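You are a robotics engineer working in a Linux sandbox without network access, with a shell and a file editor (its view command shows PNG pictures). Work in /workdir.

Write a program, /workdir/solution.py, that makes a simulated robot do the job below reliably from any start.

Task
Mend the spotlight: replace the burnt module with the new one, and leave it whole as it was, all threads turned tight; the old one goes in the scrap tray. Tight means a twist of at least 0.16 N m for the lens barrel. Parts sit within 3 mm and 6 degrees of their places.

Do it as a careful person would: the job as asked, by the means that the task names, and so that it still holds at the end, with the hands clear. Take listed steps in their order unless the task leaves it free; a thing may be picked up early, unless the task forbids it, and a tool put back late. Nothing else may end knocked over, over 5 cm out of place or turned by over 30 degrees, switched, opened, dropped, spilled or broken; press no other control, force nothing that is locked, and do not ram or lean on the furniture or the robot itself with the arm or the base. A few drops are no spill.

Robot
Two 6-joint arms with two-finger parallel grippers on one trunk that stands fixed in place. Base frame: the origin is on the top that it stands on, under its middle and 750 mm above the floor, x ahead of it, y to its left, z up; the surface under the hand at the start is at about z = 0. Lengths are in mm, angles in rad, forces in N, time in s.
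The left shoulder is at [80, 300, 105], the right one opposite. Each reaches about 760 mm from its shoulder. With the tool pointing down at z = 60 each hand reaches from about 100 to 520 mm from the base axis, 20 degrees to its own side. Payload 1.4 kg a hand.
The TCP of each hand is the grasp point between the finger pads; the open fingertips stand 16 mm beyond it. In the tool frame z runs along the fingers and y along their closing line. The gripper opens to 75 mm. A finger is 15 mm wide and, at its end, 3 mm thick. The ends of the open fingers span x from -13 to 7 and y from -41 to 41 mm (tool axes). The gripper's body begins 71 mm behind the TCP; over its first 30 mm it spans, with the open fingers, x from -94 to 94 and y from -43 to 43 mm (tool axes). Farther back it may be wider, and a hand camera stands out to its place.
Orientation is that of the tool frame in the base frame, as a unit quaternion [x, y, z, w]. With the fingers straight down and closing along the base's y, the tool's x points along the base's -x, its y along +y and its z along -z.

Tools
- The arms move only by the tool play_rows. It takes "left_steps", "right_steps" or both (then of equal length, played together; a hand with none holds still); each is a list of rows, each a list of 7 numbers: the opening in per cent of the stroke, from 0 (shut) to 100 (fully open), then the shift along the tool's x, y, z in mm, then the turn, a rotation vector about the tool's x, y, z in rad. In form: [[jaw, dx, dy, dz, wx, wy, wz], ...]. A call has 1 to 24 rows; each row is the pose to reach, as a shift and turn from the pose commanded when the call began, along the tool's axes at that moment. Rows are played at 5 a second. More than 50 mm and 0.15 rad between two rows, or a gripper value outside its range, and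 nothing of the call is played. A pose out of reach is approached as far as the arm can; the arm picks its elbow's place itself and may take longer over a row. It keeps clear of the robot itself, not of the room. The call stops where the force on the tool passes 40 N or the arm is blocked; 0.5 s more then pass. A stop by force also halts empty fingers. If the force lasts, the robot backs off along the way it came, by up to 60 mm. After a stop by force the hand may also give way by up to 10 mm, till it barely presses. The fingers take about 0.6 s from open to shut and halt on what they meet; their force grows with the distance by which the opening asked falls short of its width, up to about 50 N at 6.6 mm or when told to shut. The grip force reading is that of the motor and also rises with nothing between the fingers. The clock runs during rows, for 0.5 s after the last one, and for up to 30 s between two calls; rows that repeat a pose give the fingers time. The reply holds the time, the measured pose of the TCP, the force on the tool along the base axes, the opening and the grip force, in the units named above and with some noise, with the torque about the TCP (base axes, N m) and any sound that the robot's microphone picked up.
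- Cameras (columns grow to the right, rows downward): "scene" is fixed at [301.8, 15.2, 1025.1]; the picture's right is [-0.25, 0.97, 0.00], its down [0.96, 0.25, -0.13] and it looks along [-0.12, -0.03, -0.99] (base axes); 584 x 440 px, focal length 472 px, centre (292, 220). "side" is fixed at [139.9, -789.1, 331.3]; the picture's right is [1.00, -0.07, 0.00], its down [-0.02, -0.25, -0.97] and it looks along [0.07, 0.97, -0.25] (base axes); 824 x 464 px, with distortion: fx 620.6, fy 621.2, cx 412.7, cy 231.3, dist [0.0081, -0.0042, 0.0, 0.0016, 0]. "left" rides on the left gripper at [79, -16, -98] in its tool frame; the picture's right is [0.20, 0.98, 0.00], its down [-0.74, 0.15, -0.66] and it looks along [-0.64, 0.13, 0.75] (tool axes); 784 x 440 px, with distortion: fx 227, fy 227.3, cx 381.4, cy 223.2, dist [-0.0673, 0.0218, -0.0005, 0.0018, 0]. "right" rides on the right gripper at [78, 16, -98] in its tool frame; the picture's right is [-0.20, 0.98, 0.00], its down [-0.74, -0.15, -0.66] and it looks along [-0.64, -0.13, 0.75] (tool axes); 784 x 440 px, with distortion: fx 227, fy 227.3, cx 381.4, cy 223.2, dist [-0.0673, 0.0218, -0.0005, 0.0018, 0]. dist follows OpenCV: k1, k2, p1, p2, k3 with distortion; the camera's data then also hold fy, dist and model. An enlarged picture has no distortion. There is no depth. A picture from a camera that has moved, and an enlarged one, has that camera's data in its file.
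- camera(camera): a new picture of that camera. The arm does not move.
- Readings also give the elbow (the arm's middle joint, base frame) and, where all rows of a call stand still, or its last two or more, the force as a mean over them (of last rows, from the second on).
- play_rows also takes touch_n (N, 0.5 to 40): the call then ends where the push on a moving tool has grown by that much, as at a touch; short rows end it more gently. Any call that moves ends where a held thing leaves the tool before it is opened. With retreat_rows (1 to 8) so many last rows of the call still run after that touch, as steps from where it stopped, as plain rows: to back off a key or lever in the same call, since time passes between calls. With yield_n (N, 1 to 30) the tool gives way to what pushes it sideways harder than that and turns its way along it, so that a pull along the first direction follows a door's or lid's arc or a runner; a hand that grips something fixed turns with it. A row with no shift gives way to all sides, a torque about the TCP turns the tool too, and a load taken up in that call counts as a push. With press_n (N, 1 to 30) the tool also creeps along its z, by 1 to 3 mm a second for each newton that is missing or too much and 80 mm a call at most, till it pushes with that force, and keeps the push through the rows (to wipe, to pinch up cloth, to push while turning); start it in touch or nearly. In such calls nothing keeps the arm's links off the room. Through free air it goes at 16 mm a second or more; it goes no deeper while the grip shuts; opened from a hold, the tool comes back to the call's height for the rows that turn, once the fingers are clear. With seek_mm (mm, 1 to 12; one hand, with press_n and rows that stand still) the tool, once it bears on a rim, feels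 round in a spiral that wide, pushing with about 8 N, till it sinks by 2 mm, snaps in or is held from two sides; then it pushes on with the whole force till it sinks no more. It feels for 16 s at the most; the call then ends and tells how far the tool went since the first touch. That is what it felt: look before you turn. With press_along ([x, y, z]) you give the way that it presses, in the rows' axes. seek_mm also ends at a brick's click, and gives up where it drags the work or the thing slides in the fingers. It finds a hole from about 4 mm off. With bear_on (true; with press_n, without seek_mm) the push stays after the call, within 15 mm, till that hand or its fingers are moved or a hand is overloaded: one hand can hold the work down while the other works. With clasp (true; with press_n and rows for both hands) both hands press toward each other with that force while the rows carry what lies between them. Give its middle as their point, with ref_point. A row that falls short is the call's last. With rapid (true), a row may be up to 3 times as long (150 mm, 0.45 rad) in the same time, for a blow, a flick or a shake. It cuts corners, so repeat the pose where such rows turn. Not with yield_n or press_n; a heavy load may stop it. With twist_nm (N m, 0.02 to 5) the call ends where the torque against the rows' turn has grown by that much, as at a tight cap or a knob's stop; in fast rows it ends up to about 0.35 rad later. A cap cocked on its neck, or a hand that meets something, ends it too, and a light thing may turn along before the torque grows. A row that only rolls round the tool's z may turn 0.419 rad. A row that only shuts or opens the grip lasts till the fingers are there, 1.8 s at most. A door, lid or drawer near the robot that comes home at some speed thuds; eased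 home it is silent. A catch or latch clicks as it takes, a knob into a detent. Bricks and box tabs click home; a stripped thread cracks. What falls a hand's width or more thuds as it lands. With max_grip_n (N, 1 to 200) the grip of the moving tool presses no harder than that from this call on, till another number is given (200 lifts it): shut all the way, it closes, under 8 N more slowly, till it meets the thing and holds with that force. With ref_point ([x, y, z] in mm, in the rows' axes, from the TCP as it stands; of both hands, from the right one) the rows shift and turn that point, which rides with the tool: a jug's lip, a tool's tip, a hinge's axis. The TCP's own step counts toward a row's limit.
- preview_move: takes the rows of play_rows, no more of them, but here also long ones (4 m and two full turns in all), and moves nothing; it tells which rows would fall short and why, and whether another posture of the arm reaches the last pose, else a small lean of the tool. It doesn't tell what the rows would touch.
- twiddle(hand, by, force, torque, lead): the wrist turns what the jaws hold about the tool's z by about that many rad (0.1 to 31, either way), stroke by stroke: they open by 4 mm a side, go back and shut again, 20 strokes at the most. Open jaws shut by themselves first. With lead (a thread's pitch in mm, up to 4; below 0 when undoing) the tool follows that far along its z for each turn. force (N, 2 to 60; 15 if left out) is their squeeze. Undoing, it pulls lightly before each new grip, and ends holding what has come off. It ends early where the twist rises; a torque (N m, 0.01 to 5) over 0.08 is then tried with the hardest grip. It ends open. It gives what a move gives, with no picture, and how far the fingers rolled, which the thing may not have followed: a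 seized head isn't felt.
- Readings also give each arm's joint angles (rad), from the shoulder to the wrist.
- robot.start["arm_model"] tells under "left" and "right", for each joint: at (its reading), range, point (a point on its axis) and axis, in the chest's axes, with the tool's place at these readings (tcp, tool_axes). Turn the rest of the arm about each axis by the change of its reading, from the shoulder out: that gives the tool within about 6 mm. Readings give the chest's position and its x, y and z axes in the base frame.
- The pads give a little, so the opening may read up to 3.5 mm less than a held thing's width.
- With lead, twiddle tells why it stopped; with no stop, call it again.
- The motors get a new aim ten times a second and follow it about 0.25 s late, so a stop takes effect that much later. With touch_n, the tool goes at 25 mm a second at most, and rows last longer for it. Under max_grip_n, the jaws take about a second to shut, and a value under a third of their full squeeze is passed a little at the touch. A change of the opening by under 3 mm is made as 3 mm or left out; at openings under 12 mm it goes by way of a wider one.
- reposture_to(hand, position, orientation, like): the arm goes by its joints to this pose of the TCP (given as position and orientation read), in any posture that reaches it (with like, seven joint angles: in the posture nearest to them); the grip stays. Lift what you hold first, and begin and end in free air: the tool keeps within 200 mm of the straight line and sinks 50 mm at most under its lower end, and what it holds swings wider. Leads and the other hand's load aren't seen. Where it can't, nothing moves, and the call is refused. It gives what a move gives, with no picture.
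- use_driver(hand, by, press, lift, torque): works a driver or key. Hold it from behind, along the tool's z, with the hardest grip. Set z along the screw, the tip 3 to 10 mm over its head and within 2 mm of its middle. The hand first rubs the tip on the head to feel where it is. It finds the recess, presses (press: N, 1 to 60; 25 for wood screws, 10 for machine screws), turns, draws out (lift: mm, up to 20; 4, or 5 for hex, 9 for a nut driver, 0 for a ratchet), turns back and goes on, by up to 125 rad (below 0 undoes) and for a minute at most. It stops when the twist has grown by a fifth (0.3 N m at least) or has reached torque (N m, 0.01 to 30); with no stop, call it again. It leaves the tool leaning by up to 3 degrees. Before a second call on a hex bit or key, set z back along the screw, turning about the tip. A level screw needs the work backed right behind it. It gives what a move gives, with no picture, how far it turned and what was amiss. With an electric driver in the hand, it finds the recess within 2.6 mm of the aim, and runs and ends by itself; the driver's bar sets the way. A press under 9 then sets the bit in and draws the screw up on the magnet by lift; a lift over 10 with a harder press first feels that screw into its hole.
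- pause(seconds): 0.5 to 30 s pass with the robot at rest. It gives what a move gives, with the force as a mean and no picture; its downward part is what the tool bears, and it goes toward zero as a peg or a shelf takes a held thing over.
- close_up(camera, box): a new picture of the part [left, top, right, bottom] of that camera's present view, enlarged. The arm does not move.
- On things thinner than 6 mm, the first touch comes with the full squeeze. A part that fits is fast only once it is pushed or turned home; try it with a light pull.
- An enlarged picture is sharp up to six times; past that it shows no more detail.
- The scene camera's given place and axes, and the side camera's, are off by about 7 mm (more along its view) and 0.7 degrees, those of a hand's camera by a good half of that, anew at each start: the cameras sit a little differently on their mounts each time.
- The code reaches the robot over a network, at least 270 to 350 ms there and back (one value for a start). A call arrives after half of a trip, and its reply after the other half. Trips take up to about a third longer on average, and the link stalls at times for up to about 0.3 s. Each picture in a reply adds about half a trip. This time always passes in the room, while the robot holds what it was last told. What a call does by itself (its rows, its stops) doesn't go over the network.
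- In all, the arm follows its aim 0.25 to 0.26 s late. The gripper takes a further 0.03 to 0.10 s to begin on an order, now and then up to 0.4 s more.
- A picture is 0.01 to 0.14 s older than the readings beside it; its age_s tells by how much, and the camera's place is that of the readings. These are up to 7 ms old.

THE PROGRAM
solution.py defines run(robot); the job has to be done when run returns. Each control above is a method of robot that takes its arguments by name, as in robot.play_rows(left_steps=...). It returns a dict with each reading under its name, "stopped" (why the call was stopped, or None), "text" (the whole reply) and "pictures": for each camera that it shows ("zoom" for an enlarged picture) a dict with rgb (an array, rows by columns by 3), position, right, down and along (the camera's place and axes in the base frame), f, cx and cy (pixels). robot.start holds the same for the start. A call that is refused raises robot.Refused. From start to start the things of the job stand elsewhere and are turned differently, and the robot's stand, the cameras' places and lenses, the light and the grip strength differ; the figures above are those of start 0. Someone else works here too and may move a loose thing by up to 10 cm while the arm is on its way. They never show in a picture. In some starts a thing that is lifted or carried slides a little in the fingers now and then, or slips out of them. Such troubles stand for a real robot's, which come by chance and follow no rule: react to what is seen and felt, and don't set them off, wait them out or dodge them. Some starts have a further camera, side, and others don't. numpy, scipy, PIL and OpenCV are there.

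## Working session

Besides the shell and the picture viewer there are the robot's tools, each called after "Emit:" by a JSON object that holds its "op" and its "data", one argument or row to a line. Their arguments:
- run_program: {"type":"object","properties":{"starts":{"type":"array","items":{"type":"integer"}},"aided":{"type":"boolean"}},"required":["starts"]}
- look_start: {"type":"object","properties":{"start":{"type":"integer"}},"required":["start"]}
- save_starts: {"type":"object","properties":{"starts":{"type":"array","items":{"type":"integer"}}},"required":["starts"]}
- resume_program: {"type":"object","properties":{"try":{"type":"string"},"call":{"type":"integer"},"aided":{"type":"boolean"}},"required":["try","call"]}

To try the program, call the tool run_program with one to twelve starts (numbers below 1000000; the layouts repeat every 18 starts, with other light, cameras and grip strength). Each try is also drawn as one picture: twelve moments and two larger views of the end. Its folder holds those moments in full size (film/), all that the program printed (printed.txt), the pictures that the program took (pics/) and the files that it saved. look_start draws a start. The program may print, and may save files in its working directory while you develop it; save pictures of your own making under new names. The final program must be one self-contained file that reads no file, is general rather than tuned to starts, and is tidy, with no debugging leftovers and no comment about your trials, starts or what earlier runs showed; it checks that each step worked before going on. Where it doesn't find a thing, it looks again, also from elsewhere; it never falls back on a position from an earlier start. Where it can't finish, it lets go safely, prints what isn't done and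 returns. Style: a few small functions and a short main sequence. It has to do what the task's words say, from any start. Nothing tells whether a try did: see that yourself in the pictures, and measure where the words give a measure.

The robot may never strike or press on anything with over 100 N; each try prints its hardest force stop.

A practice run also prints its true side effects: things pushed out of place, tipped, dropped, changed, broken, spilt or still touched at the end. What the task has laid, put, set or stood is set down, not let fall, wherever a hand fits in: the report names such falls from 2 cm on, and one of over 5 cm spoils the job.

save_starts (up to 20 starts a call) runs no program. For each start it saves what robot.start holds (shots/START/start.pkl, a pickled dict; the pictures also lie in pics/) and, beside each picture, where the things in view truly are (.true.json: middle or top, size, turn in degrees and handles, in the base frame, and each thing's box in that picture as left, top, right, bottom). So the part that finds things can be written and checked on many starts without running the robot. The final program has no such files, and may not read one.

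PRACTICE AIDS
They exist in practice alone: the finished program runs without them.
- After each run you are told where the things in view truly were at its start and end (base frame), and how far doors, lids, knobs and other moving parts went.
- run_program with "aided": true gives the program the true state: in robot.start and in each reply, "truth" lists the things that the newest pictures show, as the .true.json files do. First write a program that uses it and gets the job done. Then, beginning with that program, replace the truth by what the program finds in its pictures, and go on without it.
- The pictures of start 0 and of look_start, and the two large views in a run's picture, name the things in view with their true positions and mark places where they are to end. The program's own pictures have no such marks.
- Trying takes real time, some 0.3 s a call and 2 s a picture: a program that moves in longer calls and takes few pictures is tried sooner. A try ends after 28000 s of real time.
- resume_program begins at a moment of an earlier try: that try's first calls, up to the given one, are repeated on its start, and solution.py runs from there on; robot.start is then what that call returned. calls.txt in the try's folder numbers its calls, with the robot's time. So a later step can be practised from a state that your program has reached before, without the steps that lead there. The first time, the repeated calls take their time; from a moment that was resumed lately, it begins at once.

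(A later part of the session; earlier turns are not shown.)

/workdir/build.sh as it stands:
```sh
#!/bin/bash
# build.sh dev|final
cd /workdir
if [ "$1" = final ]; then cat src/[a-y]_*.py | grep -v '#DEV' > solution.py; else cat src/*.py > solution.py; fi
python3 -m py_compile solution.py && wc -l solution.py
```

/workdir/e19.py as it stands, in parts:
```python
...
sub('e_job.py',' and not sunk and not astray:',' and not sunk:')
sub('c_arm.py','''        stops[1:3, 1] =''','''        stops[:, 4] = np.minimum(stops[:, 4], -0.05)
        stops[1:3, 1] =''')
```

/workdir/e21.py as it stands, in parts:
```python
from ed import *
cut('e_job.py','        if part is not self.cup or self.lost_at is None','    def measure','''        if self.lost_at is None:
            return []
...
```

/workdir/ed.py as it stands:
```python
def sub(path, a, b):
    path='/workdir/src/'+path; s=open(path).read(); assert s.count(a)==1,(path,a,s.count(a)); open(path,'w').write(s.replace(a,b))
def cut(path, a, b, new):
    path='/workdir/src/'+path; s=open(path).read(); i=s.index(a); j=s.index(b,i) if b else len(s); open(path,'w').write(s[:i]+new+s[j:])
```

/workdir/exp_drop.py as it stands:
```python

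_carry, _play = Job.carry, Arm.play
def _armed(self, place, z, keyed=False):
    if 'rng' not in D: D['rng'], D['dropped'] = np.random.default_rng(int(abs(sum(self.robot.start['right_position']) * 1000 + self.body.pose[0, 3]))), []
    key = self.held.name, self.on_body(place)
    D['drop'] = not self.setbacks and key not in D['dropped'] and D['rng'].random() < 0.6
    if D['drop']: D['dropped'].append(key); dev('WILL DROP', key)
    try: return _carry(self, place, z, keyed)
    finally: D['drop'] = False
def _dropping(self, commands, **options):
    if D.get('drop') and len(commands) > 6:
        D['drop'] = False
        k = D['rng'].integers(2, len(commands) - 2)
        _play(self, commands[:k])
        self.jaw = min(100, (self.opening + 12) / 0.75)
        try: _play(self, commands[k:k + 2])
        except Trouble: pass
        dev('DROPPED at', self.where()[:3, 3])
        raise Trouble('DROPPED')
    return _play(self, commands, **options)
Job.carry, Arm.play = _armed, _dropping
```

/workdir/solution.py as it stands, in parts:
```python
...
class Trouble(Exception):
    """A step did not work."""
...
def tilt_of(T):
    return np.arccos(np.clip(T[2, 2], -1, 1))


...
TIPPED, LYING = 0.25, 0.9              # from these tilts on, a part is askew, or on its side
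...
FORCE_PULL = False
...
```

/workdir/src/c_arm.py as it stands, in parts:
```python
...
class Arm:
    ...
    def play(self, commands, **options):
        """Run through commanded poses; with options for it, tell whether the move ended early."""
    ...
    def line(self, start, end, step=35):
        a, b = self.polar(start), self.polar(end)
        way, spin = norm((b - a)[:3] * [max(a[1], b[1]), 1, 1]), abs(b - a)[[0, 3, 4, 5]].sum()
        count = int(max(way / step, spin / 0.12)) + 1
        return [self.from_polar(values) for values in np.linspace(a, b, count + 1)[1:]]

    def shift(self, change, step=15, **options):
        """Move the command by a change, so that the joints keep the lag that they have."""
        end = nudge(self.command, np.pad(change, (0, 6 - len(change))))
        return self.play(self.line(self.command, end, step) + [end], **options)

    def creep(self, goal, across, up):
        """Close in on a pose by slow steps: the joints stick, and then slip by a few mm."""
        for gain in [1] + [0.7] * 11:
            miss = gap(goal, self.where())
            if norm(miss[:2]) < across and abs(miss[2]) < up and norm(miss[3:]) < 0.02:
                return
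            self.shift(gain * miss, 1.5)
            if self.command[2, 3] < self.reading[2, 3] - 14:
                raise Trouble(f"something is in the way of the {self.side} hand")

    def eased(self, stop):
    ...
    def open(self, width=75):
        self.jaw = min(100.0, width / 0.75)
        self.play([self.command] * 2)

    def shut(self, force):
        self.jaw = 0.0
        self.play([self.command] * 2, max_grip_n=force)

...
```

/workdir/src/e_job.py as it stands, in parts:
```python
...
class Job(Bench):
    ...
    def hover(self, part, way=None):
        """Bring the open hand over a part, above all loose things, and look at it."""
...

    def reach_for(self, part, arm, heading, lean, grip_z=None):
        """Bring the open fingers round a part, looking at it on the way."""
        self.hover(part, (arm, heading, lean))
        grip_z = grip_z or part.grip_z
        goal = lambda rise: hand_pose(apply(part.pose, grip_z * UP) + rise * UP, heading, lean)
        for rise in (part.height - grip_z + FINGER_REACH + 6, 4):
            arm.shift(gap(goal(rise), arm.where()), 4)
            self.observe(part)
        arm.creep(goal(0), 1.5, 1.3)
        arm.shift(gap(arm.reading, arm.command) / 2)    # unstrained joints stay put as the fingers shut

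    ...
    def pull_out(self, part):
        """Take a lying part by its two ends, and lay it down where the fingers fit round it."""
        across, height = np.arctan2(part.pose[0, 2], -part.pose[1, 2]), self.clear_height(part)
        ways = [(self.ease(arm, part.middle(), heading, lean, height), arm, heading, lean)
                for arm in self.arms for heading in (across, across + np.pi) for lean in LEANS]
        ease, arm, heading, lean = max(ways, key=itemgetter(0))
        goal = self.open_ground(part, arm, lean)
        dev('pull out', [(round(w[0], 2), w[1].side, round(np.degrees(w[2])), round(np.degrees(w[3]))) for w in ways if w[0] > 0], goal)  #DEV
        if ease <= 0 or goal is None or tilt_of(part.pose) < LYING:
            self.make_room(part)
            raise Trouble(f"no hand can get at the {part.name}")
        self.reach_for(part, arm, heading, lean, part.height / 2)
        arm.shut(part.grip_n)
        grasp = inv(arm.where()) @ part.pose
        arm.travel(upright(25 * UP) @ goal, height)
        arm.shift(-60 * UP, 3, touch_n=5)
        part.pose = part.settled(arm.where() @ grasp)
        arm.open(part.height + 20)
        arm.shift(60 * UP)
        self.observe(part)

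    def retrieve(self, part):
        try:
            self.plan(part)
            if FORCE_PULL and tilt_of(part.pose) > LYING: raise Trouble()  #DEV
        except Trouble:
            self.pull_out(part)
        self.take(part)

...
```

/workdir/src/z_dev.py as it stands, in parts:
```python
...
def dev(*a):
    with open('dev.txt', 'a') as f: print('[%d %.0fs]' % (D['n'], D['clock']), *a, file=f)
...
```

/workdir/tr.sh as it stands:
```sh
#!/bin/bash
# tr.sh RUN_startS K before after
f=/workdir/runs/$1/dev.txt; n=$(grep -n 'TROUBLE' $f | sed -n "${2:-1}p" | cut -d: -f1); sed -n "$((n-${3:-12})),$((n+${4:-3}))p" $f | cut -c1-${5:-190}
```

```bash
cd /workdir && f=runs/060_start214/dev.txt; n=$(grep -n 'pull out' $f | head -1 | cut -d: -f1); sed -n "$((n-8)),$((n+5))p" $f | cut -c1-220; sed -n "$((n+6)),$((n+45))p" $f | cut -c1-300 | grep -v 'find '; echo; grep -E 'TROUBLE|STEP|pull out|upturned' $f | cut -c1-120
```

```text
[6 677s]    play r 13  p [ 259.2 -466.2  159.9] lag [-0.3 -1.4  0.1] [-0.5  0.1 -0.5] F [-0.5, 0.1, -0.9] Mz 0.03 open 63.0
[6 677s] find body 0.8408653 [356.  42.]
[6 677s] find tray 56.787598 [299.   283.71   0.  ]
[6 677s] find lens barrel 0.92191285 [214.  40.   0.] [34.25 36.3  38.26] next 0.68773866
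[6 682s]    play r 18  p [ 293.6 -231.1  182.3] lag [-4.3  1.9 -2.3] [ 0.2 -0.3  0.9] F [0.6, 0.1, 0.0] Mz 0.01 open 63.0
[7 688s]    play r 21  p [ 261.  -465.4  158.7] lag [-2.1 -2.2  1.3] [-0.4  0.2 -0.2] F [-1.2, 0.5, -1.5] Mz 0.0 open 63.0
[7 688s] find lens barrel 1.0373546 [234.  70.   0.] [38.53 41.1  42.38] next 0.40675628
[7 688s] find burnt module 1.6197821 [304. 286.   0.] [70.15 52.25 36.9 ] next -0.019544879
[7 688s] pull out [(0.26, 'right', 58, 30)] [[  -0.83    0.27    0.48  269.59]
 [   0.23    0.96   -0.14 -111.32]
 [  -0.5     0.     -0.87   20.  ]
 [   0.      0.      0.      1.  ]]
[7 689s]    play r 2  p [ 261.  -465.5  158.8] lag [-2.1 -2.1  1.2] [-0.4  0.2 -0.2] F [-1.3, 0.7, -0.9] Mz -0.03 open 63.0
[7 695s]    play r 24  p [221.1 -65.2 124.5] lag [-3.9  4.8 -1. ] [ 0.4 -0.6  1. ] F [-0.7, -1.7, -0.5] Mz 0.03 open 63.0
[7 697s]    play r 6  p [265.1   6.4  98.3] lag [ -4.6  -0.7 -10.7] [-0.9  0.1  0.2] F [0.1, -0.6, 0.6] Mz 0.01 open 63.0
[8 697s] see reflector cup 0.95 [-3.8  2.5  2.7] [ 1.3 -0.   1.3]  TRUE [267.0, -4.0] yaw -119.0 tilt 90 z -8.0
[8 701s]    play r 11  p [259.1  14.5  67.7] lag [ -6.8  -6.9 -19. ] [-2.7  0.7 -0. ] F [1.0, -0.7, 4.7] Mz 0.0 open 63.0
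[9 701s] see reflector cup 0.84 [-0.2 -2.6 -1.4] [-1.   0.4 -0.2]  TRUE [267.0, -4.0] yaw -119.0 tilt 90 z -8.0
[9 705s]    play r 12  p [268.1  46.5  73.7] lag [-18.3 -47.6 -65.2] [-14.1   4.2  -0.7] F [-3.0, -1.3, 16.1] Mz 0.07 open 63.2
[10 705s] see reflector cup 0.88 [-2.8 -7.4 -2.5] [-1.1  0.8  0.3]  TRUE [267.0, -4.0] yaw -119.0 tilt 90 z -8.0
[10 712s]    play r 24  p [271.1  57.9  68.2] lag [-27.8 -82.8 -85.5] [-22.3   6.7  -1.3] F [-2.1, -0.7, 19.0] Mz 0.08 open 63.2
[10 718s]    play r 24  p [282.3  80.4  78.7] lag [ -46.4 -128.7 -121.8] [-34.3  10.9  -1.2] F [-0.8, -0.2, 1.2] Mz 0.01 open 63.0 stops so far: 1 stopped in row 24 (right hand): the arm was blocked (hand on something outside); the commanded pose is now the measured one
[10 718s] TROUBLE the right arm did not get where it was sent
[10 721s]    play r 2  p [277.6  77.4  74.9] lag [4.7 3.  3.8] [ 1.4 -0.8 -0.1] F [0.8, 0.1, -0.2] Mz 0.04 open 75.0 stops so far: 1
[10 727s]    play r 24  p [ 313.8 -337.2  131.1] lag [ 4.4  6.7 -7.6] [ 3.5 -1.1 -0.4] F [-0.4, 0.5, 0.4] Mz -0.01 open 75.0 stops so far: 1
[10 730s]    play r 12  p [ 253.8 -469.4  180.3] lag [  5.1   1.8 -20.3] [ 3.8 -0.8  0. ] F [-0.1, 0.3, -1.7] Mz -0.01 open 75.0 stops so far: 1
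[10 730s] pull out [(0.08, 'right', 59, 20), (0.48, 'right', 59, 30), (0.22, 'left', -121, 20), (0.63, 'left', -121, 10)] [[ -0.25   0.97   0.04 431.36]
 [  0.95   0.26  -0.17 182.42]
 [ -0.17   0.    -0.98  20.  ]
 [  0.     0.     0.     1.  ]]
[10 732s]    play l 2  p [258.4 467.6 158.9] lag [ 0.3 -0.4 -0.2] [-0.3  0.2 -0. ] F [0.4, -0.2, 0.2] Mz 0.0 open 62.0 stops so far: 1
[10 738s]    play l 24  p [274.3 155.7 119.6] lag [-2.2 -1.6  2.8] [-0.7  0.4 -0.7] F [0.2, -1.1, 0.1] Mz -0.01 open 62.0 stops so far: 1
[10 741s]    play l 12  p [257.2   2.6  90.4] lag [ 0.2  0.8 -4.4] [ 0.1  0.9 -0.6] F [-0.3, 0.0, 1.2] Mz 0.03 open 62.0 stops so far: 1
[11 741s] see reflector cup 0.87 [11.2  0.8  2.3] [-0.4 -2.9  2. ]  TRUE [267.0, -4.0] yaw -119.0 tilt 90 z -8.0
[11 746s]    play l 10  p [269.1   3.7  56.4] lag [-0.7 -0.3 -3.7] [-0.2  0.8 -0.1] F [-0.2, -1.1, 0.3] Mz 0.03 open 62.0 stops so far: 1
[12 746s] see reflector cup 0.89 [ 0.1 -1.4 -0.2] [ 0.9 -0.1  0. ]  TRUE [267.0, -4.0] yaw -119.0 tilt 90 z -8.0
[12 749s]    play l 9  p [269.    0.   26.9] lag [-1.7  0.6 -3.9] [0.  1.  0.4] F [-0.9, 0.8, 0.7] Mz -0.04 open 62.0 stops so far: 1
[13 749s] see reflector cup 0.89 [-0.8 -2.  -0.2] [ 1.7 -1.1 -0.1]  TRUE [267.0, -4.0] yaw -119.0 tilt 90 z -8.0
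[13 751s]    play l 5  p [268.7  -0.1  22.1] lag [-3.6  0.3 -3.8] [-0.   1.   0.5] F [-0.1, -0.7, -0.1] Mz -0.01 open 62.0 stops so far: 1
[13 752s]    play l 2  p [267.4   0.6  21.3] lag [-3.6 -0.6 -2.9] [-0.2  0.9  0.5] F [-0.7, 0.1, 0.9] Mz -0.01 open 62.0 stops so far: 1
[13 754s]    play l 2  p [267.7   0.8  21.3] lag [-2.1 -0.5 -1.4] [-0.1  0.5  0.2] F [0.1, 0.3, -0.6] Mz -0.01 open 62.0 stops so far: 1
[13 758s]    play l 2 {'max_grip_n': 8} p [267.3   0.9  20.1] lag [-1.7 -0.6 -0.2] [-0.   0.5  0.1] F [-0.6, 1.1, 0.2] Mz 0.0 open 21.8 stops so far: 1
[13 763s]    play l 19  p [432.7 184.1  50.8] lag [-1.3 -0.7 -7.3] [0.1 0.8 0. ] F [-0.1, 0.0, 0.9] Mz -0.01 open 21.8 stops so far: 1
[13 766s]    play l 22 {'touch_n': 5} p [431.7 184.3  19.3] lag [  0.5  -1.1 -36.1] [0.  0.1 0. ] F [0.5, -0.1, 0.1] Mz -0.01 open 21.8 stops so far: 1 stopped in row 13 (left hand): the force on the tool changed by as much as was asked; the commanded pose now lies on the row's line, as far along as
[13 768s]    play l 2  p [431.7 184.4  19.3] lag [ 0.  -0.1  0. ] [-0.3  0.   0. ] F [-0.4, 0.4, 0.7] Mz 0.0 open 41.9 stops so far: 1
[13 770s]    play l 6  p [429.6 185.1  69.4] lag [ 0.7 -0.4  9.7] [-0.5 -0.9  0. ] F [-0.4, 0.4, -0.5] Mz -0.03 open 41.9 stops so far: 1
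[14 770s] see reflector cup 0.97 [-0.9  0.3  0.2] [-3.5 -1.3 -2.1]  TRUE [435.0, 184.0] yaw -76.0 tilt 90 z -9.0
[14 770s] plan reflector cup [(0.62, 'left', 14, 30), (0.6, 'left', 4, 30), (0.23, 'left', 25, 30)]
[14 772s]    play l 2  p [429.7 185.2  70.6] lag [ 0.6 -0.5  8.5] [-0.5 -0.9  0.1] F [-0.6, -0.1, -1.2] Mz 0.04 open 61.9 stops so far: 1
[14 777s]    play l 22  p [431.5 180.7  88.5] lag [-1.5  0.4 -2.2] [-0.2  0.4  0.3] F [0.8, 0.4, 0.7] Mz -0.02 open 61.9 stops so far: 1

[0 0s] STEP put_on reflector cup
[7 688s] pull out [(0.26, 'right', 58, 30)] [[  -0.83    0.27    0.48  269.59]
[10 718s] TROUBLE the right arm did not get where it was sent
[10 730s] pull out [(0.08, 'right', 59, 20), (0.48, 'right', 59, 30), (0.22, 'left', -121, 20), (0.63, 'left', -121, 10)
[22 843s] upturned 0.15415056 1.5687219
[25 865s] TROUBLE the reflector cup is not where it should be
[30 912s] upturned 0.16857165 1.6050848
[34 940s] TROUBLE the part slipped from the right hand
[39 981s] upturned 0.1623329 1.5468392
[50 1043s] STEP screw_on lens barrel
[51 1061s] TROUBLE the lens barrel is not where it should be
[60 1188s] upturned 0.056570407 1.0577227
[88 1436s] STEP scrap burnt module
```

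```bash
cd /workdir && ./tr.sh 060_start214 2 5 0 230; echo; ./tr.sh 060_start214 3 3 0 260; python3 - <<'EOF'
import glob,re,numpy as np
# lag in z of the descents in reach_for: plays without options that are followed by a 'see'
v=[]
for f in glob.glob('runs/052_*/dev.txt')+glob.glob('runs/046_*/dev.txt')+glob.glob('runs/039_*/dev.txt'):
    L=open(f).read().split('\n')
    for l in L:
        m=re.search(r'play \w \d+  p \[(.*?)\] lag \[(.*?)\]',l)
        if m and 'stopped' not in l and 'reach' not in l: v.append((float(m.group(2).split()[2]),f[5:-8],l[:110]))
v.sort(); print(len(v), np.percentile([x[0] for x in v],[0.1,1,5,50]))
for x in v[:14]: print(*x)
EOF
```

```text
[22 861s]    play r 4  p [173.7 -76.7  85.1] lag [4.5 7.6 2.5] [ 4.1 -0.7  0.3] F [0.2, 0.8, -0.3] Mz 0.01 open 63.0 stops so far: 1
[23 861s] see reflector cup 0.94 [-8.8 11.9 -0.5] [4.  0.6 2.7]  TRUE [181.0, -71.0] yaw -119.0 tilt 0 z 0.0
[23 865s]    play r 12  p [170.3 -61.3  48.7] lag [ 3.9 10.1  1.6] [ 3.9 -0.2  0.2] F [-0.2, 0.3, 1.0] Mz -0.02 open 63.0 stops so far: 1
[24 865s] see reflector cup 0.00 [ 0. -0.  0.] [0. 0. 0.]  TRUE [268.0, -79.0] yaw -141.0 tilt 0 z 0.0
[25 865s] see reflector cup 0.13 [-11.3  33.6  20.9] [11.1 -1.7  5.7]  TRUE [268.0, -79.0] yaw -141.0 tilt 0 z 0.0
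[25 865s] TROUBLE the reflector cup is not where it should be

[33 938s]    play r 4  p [250.3 -99.8  37.6] lag [ 7.5 12.2  9.8] [ 4.  -1.8  0.2] F [0.8, 0.8, -0.7] Mz -0.03 open 39.0 stops so far: 1
[34 938s] see reflector cup 0.92 [ 2.1 -2.7  1.1] [-1.  -0.8 -1. ]  TRUE [263.0, -95.0] yaw -139.0 tilt 5 z 15.0
[34 940s]    play r 16  p [ 246.6 -104.4  130.1] lag [103.9 137.8  -3.3] [ 9.  -2.  17.5] F [0.4, -0.1, -0.6] Mz 0.01 open 28.1 stops so far: 1 stopped in row 5 (right hand): the held thing left the tool; the commanded pose is now the measured one
[34 940s] TROUBLE the part slipped from the right hand
7093 [-8.4908 -6.8    -5.      0.3   ]
-10.7 039_start168 [29 246s]    play r 7  p [ 257.9 -471.9  170.9] lag [  1.2   3.5 -10.7] [ 1.7  1.1 -0.2] F [-1.0, 1.0, -0.2] M
-10.7 046_start184 [37 259s]    play r 23  p [256.8 183.3 126.4] lag [ -5.1   1.2 -10.7] [-1.2  0.3  0.4] F [-0.6, -1.7, 0.3] Mz 
-10.4 046_start186 [37 276s]    play r 6  p [296.1 142.7  79.9] lag [  1.7  -1.2 -10.4] [-0.9  0.4  0.2] F [0.4, 1.1, 0.6] Mz -0.
-9.9 039_start168 [29 244s]    play r 24  p [ 294.4 -414.2  162.8] lag [ 0.5  3.5 -9.9] [ 1.8  0.8 -0.2] F [-1.4, 0.9, -1.1] Mz 
-9.1 039_start175 [52 354s]    play r 5  p [ 446.4 -234.2   96.7] lag [-1.3  3.8 -9.1] [0.8 1.2 0.2] F [0.4, -0.2, 0.3] Mz 0.0 o
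-8.8 052_start59 [28 231s]    play r 16  p [299.3  27.   78.8] lag [ 1.3 -0.2 -8.8] [-0.6  0.2 -0.1] F [0.0, -0.3, 0.6] Mz 0.03
-8.6 039_start169 [35 265s]    play r 5  p [309.7 137.9  76.7] lag [ 3.  -0.8 -8.6] [-0.7  0.2  0.1] F [0.2, 0.1, 0.6] Mz -0.04 
-8.5 039_start175 [44 304s]    play r 14  p [ 448.7 -120.6   44.8] lag [-1.6  1.8 -8.5] [0.9 0.4 0.4] F [0.3, 0.6, 0.0] Mz -0.01
-8.4 052_start63 [44 307s]    play l 14  p [349.6 -73.2  95.2] lag [ 1.7  1.9 -8.4] [ 0.5  0.3 -0.1] F [1.2, 0.0, 0.2] Mz 0.02 
-8.3 039_start174 [29 220s]    play l 12  p [167.5 -46.4  76.6] lag [ 1.8 -1.1 -8.3] [ 1.1 -0.1  0.5] F [0.3, -0.9, 0.2] Mz -0.0
-8.3 039_start175 [42 295s]    play r 15  p [ 445.2 -119.3   95.9] lag [-2.6  1.2 -8.3] [0.4 0.5 0.2] F [0.6, 0.0, 0.1] Mz 0.02 
-8.3 052_start58 [37 262s]    play r 22  p [265.7 189.8 124.7] lag [ 0.6 -2.3 -8.3] [-1.1 -0.   0.3] F [0.0, -0.2, -0.3] Mz 0.0
-8.2 039_start166 [41 302s]    play r 14  p [314.4  10.7  95.4] lag [ 0.3 -0.7 -8.2] [-0.5  0.5  0.1] F [0.7, -0.2, 1.0] Mz 0.0 
-8.2 039_start167 [111 913s]    play l 17  p [242.7  -3.7  95.3] lag [-0.2  3.3 -8.2] [0.8 0.2 0. ] F [-1.0, -0.3, 1.1] Mz 0.0 o
```

```bash
cd /workdir && cat > /tmp/p.py <<'EOF'
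from ed import *
sub('c_arm.py', """        return self.play(self.line(self.command, end, step) + [end], **options)
""", """        stopped = self.play(self.line(self.command, end, step) + [end], **options)
        if self.command[2, 3] < self.reading[2, 3] - 14:
            raise Trouble(f"something is in the way of the {self.side} hand")
        return stopped
""")
sub('c_arm.py', """            self.shift(gain * miss, 1.5)
            if self.command[2, 3] < self.reading[2, 3] - 14:
                raise Trouble(f"something is in the way of the {self.side} hand")
""", """            self.shift(gain * miss, 1.5)
""")
sub('e_job.py', """    def reach_for(self, part, arm, heading, lean, grip_z=None):
        \"\"\"Bring the open fingers round a part, looking at it on the way.\"\"\"
        self.hover(part, (arm, heading, lean))
        grip_z = grip_z or part.grip_z
""", """    def reach_for(self, part, arm, heading, lean, by_ends=False):
        \"\"\"Bring the open fingers round a part, looking at it on the way.\"\"\"
        self.hover(part, (arm, heading, lean))
        if by_ends:
            arm.open(part.height + 20)
        grip_z = part.height / 2 if by_ends else part.grip_z
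""")
sub('e_job.py', """        self.reach_for(part, arm, heading, lean, part.height / 2)
        arm.shut(part.grip_n)
""", """        self.reach_for(part, arm, heading, lean, by_ends=True)
        arm.shut(part.grip_n)
        if abs(arm.opening - part.height) > 6:
            raise Trouble(f"the fingers did not close on the {part.name}")
""")
sub('e_job.py', "if FORCE_PULL and tilt_of(part.pose) > LYING", "if FORCE_PULL and self.setbacks <= 1 and tilt_of(part.pose) > LYING")
sub('e_job.py', """    def retrieve(self, part):
""", """    def retrieve(self, part):
        \"\"\"Pick up a part that lies askew, from more open ground if need be.\"\"\"
""")
EOF
PYTHONPATH=/workdir python3 /tmp/p.py && ./build.sh dev && cat exp_drop.py >> solution.py && echo 'FORCE_PULL = True' >> solution.py && python3 -m py_compile solution.py; grep -n 'shift(' src/*.py | grep -E 'touch|twist' | cut -c1-150
```

```text
1504 solution.py
src/e_job.py:215:            touched = arm.shift((goal[2, 3] - part.pose[2, 3] - 35) * UP, 3, touch_n=5)
src/e_job.py:453:        arm.shift(-60 * UP, 3, touch_n=5)
src/e_job.py:514:            if self.held and self.arm.shift(-180 * UP, 4, touch_n=5):
```

```bash
cd /workdir && python3 - <<'EOF'
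import glob,re
n=0;tot=0
for f in glob.glob('runs/05[12]_*/dev.txt')+glob.glob('runs/04[68]_*/dev.txt')+glob.glob('runs/03[679]_*/dev.txt'):
    L=open(f).read().split('\n')
    for l,m in zip(L,L[1:]):
        if 'touch_n' in l and 'touch_n' not in m:
            tot+=1
            if 'stopped' not in l: n+=1; print(f[5:-8],l[:130])
print(n,tot)
EOF
```

```text
0 534
```

Emit:
{"op": "run_program", "data": {
  "starts": [70,71,72,73,74,75,76,77,78,79,80,81],
  "aided": true
}}

```text
start 70: the program ran to its end; ended at 695 s after 328 calls; force stops 0; side effects: ps burnt was dropped, not set down; picture: runs/061_start70/film.png
truly, at the start (base frame, mm): spotlight body middle [359.0, 42.0, 41.0], turned -136.0 degrees; new module middle [250.0, -205.0, 9.0], turned -159.0 degrees; reflector cup middle [359.0, 42.0, 96.0], turned -136.0 degrees; lens barrel middle [359.0, 42.0, 91.0], turned -136.0 degrees; burnt module middle [359.0, 42.0, 83.0], turned -136.0 degrees; scrap top [305.0, 290.0, 4.0], turned -87.0 degrees; scrap tray middle [305.0, 290.0, 14.0], turned -87.0 degrees; blue tote middle [675.0, -400.0, 50.0], turned -91.0 degrees; leaflet middle [669.0, 31.0, 133.0], turned -100.0 degrees
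truly, at the end (base frame, mm): spotlight body middle [359.0, 42.0, 41.0], turned -136.0 degrees; new module middle [358.0, 42.0, 83.0], turned -136.0 degrees; reflector cup middle [359.0, 42.0, 96.0], turned -168.0 degrees; lens barrel middle [359.0, 42.0, 91.0], turned 175.0 degrees; burnt module middle [304.0, 278.0, 13.0], turned -43.0 degrees; scrap top [305.0, 290.0, 4.0], turned -87.0 degrees; scrap tray middle [305.0, 290.0, 14.0], turned -87.0 degrees; blue tote middle [675.0, -400.0, 50.0], turned -91.0 degrees
Setback: DROPPED

start 71: the program ran to its end; ended at 2014 s after 804 calls; force stops 0; side effects: ps burnt was dropped, not set down; picture: runs/061_start71/film.png
truly, at the start (base frame, mm): spotlight body middle [286.0, 85.0, 41.0], turned -40.0 degrees; new module middle [441.0, -25.0, 9.0], turned -92.0 degrees; reflector cup middle [286.0, 85.0, 96.0], turned -40.0 degrees; lens barrel middle [286.0, 85.0, 91.0], turned -40.0 degrees; burnt module middle [286.0, 85.0, 83.0], turned -40.0 degrees; scrap top [305.0, 290.0, 4.0], turned -87.0 degrees; scrap tray middle [305.0, 290.0, 14.0], turned -87.0 degrees; blue tote middle [675.0, -400.0, 50.0], turned -91.0 degrees; leaflet middle [667.0, 32.0, 133.0], turned -90.0 degrees
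truly, at the end (base frame, mm): spotlight body middle [286.0, 85.0, 41.0], turned -40.0 degrees; new module middle [286.0, 85.0, 83.0], turned -40.0 degrees; reflector cup middle [286.0, 85.0, 96.0], turned 66.0 degrees; lens barrel middle [286.0, 85.0, 91.0], turned 55.0 degrees; burnt module middle [286.0, 208.0, 19.0], turned 2.0 degrees; scrap top [305.0, 290.0, 4.0], turned -87.0 degrees; scrap tray middle [305.0, 290.0, 14.0], turned -87.0 degrees; blue tote middle [675.0, -400.0, 50.0], turned -91.0 degrees
Setback: DROPPED
Setback: DROPPED
Setback: the burnt module is not where it should be
Setback: DROPPED
Setback: the left arm did not get where it was sent
Setback: the left arm did not get where it was sent
Setback: the left arm did not get where it was sent
Setback: the right arm did not get where it was sent
Setback: the right arm did not get where it was sent

start 72: the program ran to its end; ended at 1816 s after 791 calls; force stops 0; side effects: none; picture: runs/061_start72/film.png
truly, at the start (base frame, mm): spotlight body middle [235.0, 17.0, 41.0], turned -67.0 degrees; new module middle [192.0, -181.0, 9.0], turned -35.0 degrees; reflector cup middle [235.0, 17.0, 96.0], turned -67.0 degrees; lens barrel middle [235.0, 17.0, 91.0], turned -67.0 degrees; burnt module middle [235.0, 17.0, 83.0], turned -67.0 degrees; scrap top [255.0, 290.0, 4.0], turned -87.0 degrees; scrap tray middle [255.0, 290.0, 14.0], turned -87.0 degrees; blue tote middle [625.0, -400.0, 50.0], turned -91.0 degrees; leaflet middle [570.0, 91.0, 133.0], turned -76.0 degrees
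truly, at the end (base frame, mm): spotlight body middle [235.0, 17.0, 41.0], turned -67.0 degrees; new module middle [235.0, 18.0, 83.0], turned 113.0 degrees; reflector cup middle [235.0, 18.0, 96.0], turned 7.0 degrees; lens barrel middle [235.0, 17.0, 91.0], turned -29.0 degrees; burnt module middle [252.0, 285.0, 13.0], turned 49.0 degrees; scrap top [255.0, 290.0, 4.0], turned -87.0 degrees; scrap tray middle [255.0, 290.0, 14.0], turned -87.0 degrees; blue tote middle [625.0, -400.0, 50.0], turned -91.0 degrees
Setback: DROPPED
Setback: the part slipped from the left hand
Setback: DROPPED
Setback: DROPPED
Setback: DROPPED
Setback: the lens barrel was upside down
Setback: the lens barrel was upside down
Setback: the lens barrel was upside down
Setback: the lens barrel was upside down

start 73: the program ran to its end; ended at 1334 s after 602 calls; force stops 0; side effects: none; picture: runs/061_start73/film.png
truly, at the start (base frame, mm): spotlight body middle [155.0, -66.0, 41.0], turned -50.0 degrees; new module middle [218.0, -205.0, 9.0], turned -7.0 degrees; reflector cup middle [155.0, -66.0, 96.0], turned -50.0 degrees; lens barrel middle [155.0, -66.0, 91.0], turned -50.0 degrees; burnt module middle [155.0, -66.0, 83.0], turned -50.0 degrees; scrap top [205.0, 140.0, 4.0], turned -87.0 degrees; scrap tray middle [205.0, 140.0, 14.0], turned -87.0 degrees; leaflet middle [430.0, -43.0, 133.0], turned -77.0 degrees; blue tote middle [575.0, -550.0, 50.0], turned -91.0 degrees
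truly, at the end (base frame, mm): spotlight body middle [155.0, -66.0, 41.0], turned -50.0 degrees; new module middle [155.0, -66.0, 83.0], turned 130.0 degrees; reflector cup middle [155.0, -66.0, 96.0], turned -95.0 degrees; lens barrel middle [155.0, -66.0, 91.0], turned 19.0 degrees; burnt module middle [207.0, 132.0, 13.0], turned -46.0 degrees; scrap top [205.0, 140.0, 4.0], turned -87.0 degrees; blue tote middle [575.0, -550.0, 50.0], turned -91.0 degrees; scrap tray middle [205.0, 140.0, 14.0], turned -87.0 degrees
Setback: DROPPED
Setback: no hand can get at the lens barrel
Setback: DROPPED
Setback: DROPPED
Setback: the reflector cup is not where it should be
Setback: the lens barrel was upside down

start 74: the program ran to its end; ended at 995 s after 492 calls; force stops 0; side effects: none; picture: runs/061_start74/film.png
truly, at the start (base frame, mm): spotlight body middle [363.0, -54.0, 41.0], turned -63.0 degrees; new module middle [355.0, -259.0, 9.0], turned -86.0 degrees; reflector cup middle [363.0, -54.0, 96.0], turned -63.0 degrees; lens barrel middle [363.0, -54.0, 91.0], turned -63.0 degrees; burnt module middle [363.0, -54.0, 83.0], turned -63.0 degrees; scrap top [305.0, 140.0, 4.0], turned -87.0 degrees; scrap tray middle [305.0, 140.0, 14.0], turned -87.0 degrees; leaflet middle [612.0, -120.0, 133.0], turned -93.0 degrees; blue tote middle [675.0, -550.0, 50.0], turned -91.0 degrees
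truly, at the end (base frame, mm): spotlight body middle [363.0, -54.0, 41.0], turned -63.0 degrees; new module middle [362.0, -54.0, 83.0], turned -63.0 degrees; reflector cup middle [362.0, -54.0, 96.0], turned -23.0 degrees; lens barrel middle [363.0, -54.0, 91.0], turned -105.0 degrees; burnt module middle [305.0, 141.0, 13.0], turned -46.0 degrees; scrap top [305.0, 140.0, 4.0], turned -87.0 degrees; scrap tray middle [305.0, 140.0, 14.0], turned -87.0 degrees; blue tote middle [675.0, -550.0, 50.0], turned -91.0 degrees
Setback: DROPPED
Setback: DROPPED
Setback: DROPPED
Setback: DROPPED

start 75: the program ran to its end; ended at 1094 s after 506 calls; force stops 0; side effects: none; picture: runs/061_start75/film.png
truly, at the start (base frame, mm): spotlight body middle [207.0, -152.0, 41.0], turned -27.0 degrees; new module middle [221.0, 116.0, 9.0], turned -40.0 degrees; reflector cup middle [206.0, -152.0, 96.0], turned -27.0 degrees; lens barrel middle [207.0, -152.0, 91.0], turned -27.0 degrees; burnt module middle [207.0, -152.0, 83.0], turned -27.0 degrees; scrap top [205.0, 240.0, 4.0], turned -87.0 degrees; scrap tray middle [205.0, 240.0, 14.0], turned -87.0 degrees; blue tote middle [575.0, -450.0, 50.0], turned -91.0 degrees; leaflet middle [569.0, -62.0, 133.0], turned -93.0 degrees
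truly, at the end (base frame, mm): spotlight body middle [206.0, -152.0, 41.0], turned -27.0 degrees; new module middle [207.0, -152.0, 83.0], turned 153.0 degrees; reflector cup middle [287.0, -200.0, 11.0], turned -33.0 degrees; lens barrel middle [173.0, 40.0, 29.0], turned 141.0 degrees; burnt module middle [197.0, 234.0, 13.0], turned -148.0 degrees; scrap top [205.0, 240.0, 4.0], turned -87.0 degrees; scrap tray middle [205.0, 240.0, 14.0], turned -87.0 degrees; blue tote middle [575.0, -450.0, 50.0], turned -91.0 degrees
Setback: DROPPED
Setback: no hand can get at the lens barrel
Setback: the right hand cannot bring the burnt module to its place
Setback: DROPPED
Setback: DROPPED
Setback: no hand can get at the reflector cup
Setback: no hand can get at the reflector cup
Setback: no hand can get at the reflector cup
Setback: no hand can get at the reflector cup
Setback: no hand can get at the reflector cup
Setback: no hand can get at the reflector cup
Setback: no hand can get at the reflector cup
Not done: put_on reflector cup, screw_on lens barrel, scrap burnt module

start 76: the program ran to its end; ended at 1182 s after 551 calls; force stops 0; side effects: ps burnt was dropped, not set down; picture: runs/061_start76/film.png
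truly, at the start (base frame, mm): spotlight body middle [274.0, -203.0, 41.0], turned -104.0 degrees; new module middle [316.0, 16.0, 9.0], turned 176.0 degrees; reflector cup middle [274.0, -203.0, 96.0], turned -104.0 degrees; lens barrel middle [274.0, -203.0, 91.0], turned -104.0 degrees; burnt module middle [274.0, -203.0, 83.0], turned -104.0 degrees; scrap top [255.0, 190.0, 4.0], turned -87.0 degrees; scrap tray middle [255.0, 190.0, 14.0], turned -87.0 degrees; blue tote middle [625.0, -500.0, 50.0], turned -91.0 degrees; leaflet middle [642.0, 0.0, 133.0], turned -85.0 degrees
truly, at the end (base frame, mm): spotlight body middle [274.0, -204.0, 41.0], turned -104.0 degrees; new module middle [275.0, -203.0, 83.0], turned 76.0 degrees; reflector cup middle [275.0, -203.0, 96.0], turned -111.0 degrees; lens barrel middle [274.0, -204.0, 91.0], turned -128.0 degrees; burnt module middle [249.0, 157.0, 13.0], turned -62.0 degrees; scrap top [255.0, 190.0, 4.0], turned -87.0 degrees; scrap tray middle [255.0, 190.0, 14.0], turned -87.0 degrees; blue tote middle [625.0, -500.0, 50.0], turned -91.0 degrees
Setback: DROPPED
Setback: DROPPED
Setback: DROPPED
Setback: the new module is not where it should be
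Setback: the new module is not where it should be
Setback: the new module is not where it should be
Setback: DROPPED

start 77: the program ran to its end; ended at 1235 s after 521 calls; force stops 0; side effects: ps burnt was dropped, not set down; picture: runs/061_start77/film.png
truly, at the start (base frame, mm): spotlight body middle [157.0, 0.0, 41.0], turned -137.0 degrees; new module middle [286.0, -195.0, 9.0], turned -151.0 degrees; reflector cup middle [157.0, 0.0, 96.0], turned -137.0 degrees; lens barrel middle [157.0, 0.0, 91.0], turned -137.0 degrees; burnt module middle [157.0, 0.0, 83.0], turned -137.0 degrees; scrap top [255.0, 240.0, 4.0], turned -87.0 degrees; scrap tray middle [255.0, 240.0, 14.0], turned -87.0 degrees; leaflet middle [546.0, 127.0, 133.0], turned -106.0 degrees; blue tote middle [625.0, -450.0, 50.0], turned -91.0 degrees
truly, at the end (base frame, mm): spotlight body middle [157.0, 0.0, 41.0], turned -137.0 degrees; new module middle [157.0, 0.0, 83.0], turned -138.0 degrees; reflector cup middle [158.0, 0.0, 96.0], turned -139.0 degrees; lens barrel middle [157.0, 0.0, 91.0], turned 71.0 degrees; burnt module middle [275.0, 222.0, 13.0], turned -31.0 degrees; scrap top [255.0, 240.0, 4.0], turned -87.0 degrees; scrap tray middle [255.0, 240.0, 14.0], turned -87.0 degrees; blue tote middle [625.0, -450.0, 50.0], turned -91.0 degrees
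Setback: DROPPED
Setback: DROPPED
Setback: the part slipped from the right hand
Setback: the lens barrel was upside down
Setback: the lens barrel was upside down

start 78: the program ran to its end; ended at 1278 s after 563 calls; force stops 0; side effects: none; picture: runs/061_start78/film.png
truly, at the start (base frame, mm): spotlight body middle [264.0, -79.0, 41.0], turned -87.0 degrees; new module middle [294.0, -197.0, 9.0], turned -170.0 degrees; reflector cup middle [264.0, -79.0, 96.0], turned -87.0 degrees; lens barrel middle [264.0, -79.0, 91.0], turned -87.0 degrees; burnt module middle [264.0, -79.0, 83.0], turned -87.0 degrees; scrap top [255.0, 140.0, 4.0], turned -87.0 degrees; scrap tray middle [255.0, 140.0, 14.0], turned -87.0 degrees; leaflet middle [565.0, 14.0, 133.0], turned -104.0 degrees; blue tote middle [625.0, -550.0, 50.0], turned -91.0 degrees
truly, at the end (base frame, mm): spotlight body middle [264.0, -79.0, 41.0], turned -87.0 degrees; new module middle [265.0, -78.0, 83.0], turned 93.0 degrees; reflector cup middle [265.0, -78.0, 96.0], turned -86.0 degrees; lens barrel middle [264.0, -79.0, 91.0], turned 33.0 degrees; burnt module middle [251.0, 140.0, 13.0], turned 115.0 degrees; scrap top [255.0, 140.0, 4.0], turned -87.0 degrees; scrap tray middle [255.0, 140.0, 14.0], turned -87.0 degrees; blue tote middle [625.0, -550.0, 50.0], turned -91.0 degrees
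Setback: DROPPED
Setback: DROPPED
Setback: DROPPED
Setback: DROPPED
Setback: DROPPED
Setback: the lens barrel was upside down

start 79: the program ran to its end; ended at 1371 s after 573 calls; force stops 0; side effects: ps burnt was dropped, not set down; picture: runs/061_start79/film.png
truly, at the start (base frame, mm): spotlight body middle [364.0, -111.0, 41.0], turned -63.0 degrees; new module middle [239.0, -255.0, 9.0], turned -54.0 degrees; reflector cup middle [364.0, -111.0, 96.0], turned -63.0 degrees; lens barrel middle [364.0, -111.0, 91.0], turned -63.0 degrees; burnt module middle [364.0, -111.0, 83.0], turned -63.0 degrees; scrap top [305.0, 140.0, 4.0], turned -87.0 degrees; scrap tray middle [305.0, 140.0, 14.0], turned -87.0 degrees; leaflet middle [607.0, -154.0, 133.0], turned -95.0 degrees; blue tote middle [675.0, -550.0, 50.0], turned -91.0 degrees
truly, at the end (base frame, mm): spotlight body middle [364.0, -111.0, 41.0], turned -63.0 degrees; new module middle [365.0, -111.0, 83.0], turned -63.0 degrees; reflector cup middle [365.0, -110.0, 96.0], turned -60.0 degrees; lens barrel middle [364.0, -111.0, 91.0], turned -146.0 degrees; burnt module middle [298.0, 114.0, 13.0], turned -33.0 degrees; scrap top [305.0, 140.0, 4.0], turned -87.0 degrees; scrap tray middle [305.0, 140.0, 14.0], turned -87.0 degrees; blue tote middle [675.0, -550.0, 50.0], turned -91.0 degrees
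Setback: DROPPED
Setback: DROPPED
Setback: DROPPED
Setback: the reflector cup was upside down
Setback: the reflector cup was upside down
Setback: DROPPED

start 80: the program ran to its end; ended at 2241 s after 556 calls; force stops 0; side effects: none; picture: runs/061_start80/film.png
truly, at the start (base frame, mm): spotlight body middle [295.0, -54.0, 41.0], turned -84.0 degrees; new module middle [283.0, -182.0, 9.0], turned 130.0 degrees; reflector cup middle [295.0, -54.0, 96.0], turned -84.0 degrees; lens barrel middle [295.0, -54.0, 91.0], turned -84.0 degrees; burnt module middle [295.0, -54.0, 83.0], turned -84.0 degrees; scrap top [305.0, 190.0, 4.0], turned -87.0 degrees; scrap tray middle [305.0, 190.0, 14.0], turned -87.0 degrees; leaflet middle [543.0, -75.0, 133.0], turned -91.0 degrees; blue tote middle [675.0, -500.0, 50.0], turned -91.0 degrees
truly, at the end (base frame, mm): spotlight body middle [295.0, -54.0, 41.0], turned -84.0 degrees; new module middle [241.0, -174.0, 9.0], turned 110.0 degrees; reflector cup middle [145.0, -126.0, 11.0], turned -157.0 degrees; lens barrel middle [175.0, 68.0, 29.0], turned -97.0 degrees; burnt module middle [308.0, 190.0, 13.0], turned -53.0 degrees; scrap top [305.0, 190.0, 4.0], turned -87.0 degrees; scrap tray middle [305.0, 190.0, 14.0], turned -87.0 degrees; blue tote middle [675.0, -500.0, 50.0], turned -91.0 degrees
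Setback: DROPPED
Setback: the part slipped from the right hand
Setback: no hand can get at the reflector cup
Setback: the part slipped from the right hand
Setback: DROPPED
Setback: the new module is not to be found
Setback: the new module is not to be found
Setback: the new module is not where it should be
Setback: the new module is not where it should be
Setback: the new module is not to be found
Setback: the new module is not where it should be
Setback: the new module is not where it should be
Not done: put_on new module, put_on reflector cup, screw_on lens barrel, scrap burnt module

start 81: the program ran to its end; ended at 791 s after 388 calls; force stops 0; side effects: ps burnt was dropped, not set down; picture: runs/061_start81/film.png
truly, at the start (base frame, mm): spotlight body middle [181.0, -90.0, 41.0], turned -67.0 degrees; new module middle [369.0, -83.0, 9.0], turned 133.0 degrees; reflector cup middle [181.0, -90.0, 96.0], turned -67.0 degrees; lens barrel middle [181.0, -90.0, 91.0], turned -67.0 degrees; burnt module middle [181.0, -90.0, 83.0], turned -67.0 degrees; scrap top [305.0, 190.0, 4.0], turned -87.0 degrees; scrap tray middle [305.0, 190.0, 14.0], turned -87.0 degrees; leaflet middle [607.0, 60.0, 133.0], turned -107.0 degrees; blue tote middle [675.0, -500.0, 50.0], turned -91.0 degrees
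truly, at the end (base frame, mm): spotlight body middle [181.0, -90.0, 41.0], turned -67.0 degrees; new module middle [182.0, -89.0, 83.0], turned 113.0 degrees; reflector cup middle [182.0, -90.0, 96.0], turned -72.0 degrees; lens barrel middle [181.0, -90.0, 91.0], turned -128.0 degrees; burnt module middle [302.0, 153.0, 13.0], turned -71.0 degrees; scrap top [305.0, 190.0, 4.0], turned -87.0 degrees; scrap tray middle [305.0, 190.0, 14.0], turned -87.0 degrees; blue tote middle [675.0, -500.0, 50.0], turned -91.0 degrees
Setback: DROPPED
Setback: DROPPED
Setback: DROPPED
Setback: the part slipped from the right hand
```

```bash
cd /workdir; ls; ls src; wc -l src/*.py; ls runs | tail -15
```

```text
__pycache__
after.sh
body.py
build.sh
dev.txt
e10.py
e11.py
e12.py
e13.py
e14.py
e15.py
e16.py
e17.py
e18.py
e19.py
e20.py
e21.py
e5.py
e6.py
e7.py
e8.py
e9.py
ed.py
exp_drop.py
exp_tail.py
geo.py
kin.py
lib1.py
lying.pkl
models.py
mont.py
old
pics
rep.sh
res.sh
runs
s1.py
s10.py
s11.py
s12.py
s13.py
s14.py
s15.py
s16.py
s17.py
s18.py
s19.py
s2.py
s20.py
s21.py
s22.py
s23.py
s3.py
s4.py
s5.py
s6.py
s7.py
s8.py
s9.py
shots
slips.py
solution.py
src
start0
t8.py
t_back.py
t_bore.py
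t_lean.py
t_lie.py
t_lie2.py
t_slid.py
t_up.py
tools.py
tr.sh
trk.py
v
x1.py
x2.py
x3.py
x3a.py
a_geom.py
b_edges.py
c_arm.py
d_bench.py
e_job.py
z_dev.py
   80 src/a_geom.py
  256 src/b_edges.py
  212 src/c_arm.py
  374 src/d_bench.py
  528 src/e_job.py
   54 src/z_dev.py
 1504 total
058_start223
059_start214
060_start214
061_start70
061_start71
061_start72
061_start73
061_start74
061_start75
061_start76
061_start77
061_start78
061_start79
061_start80
061_start81
```

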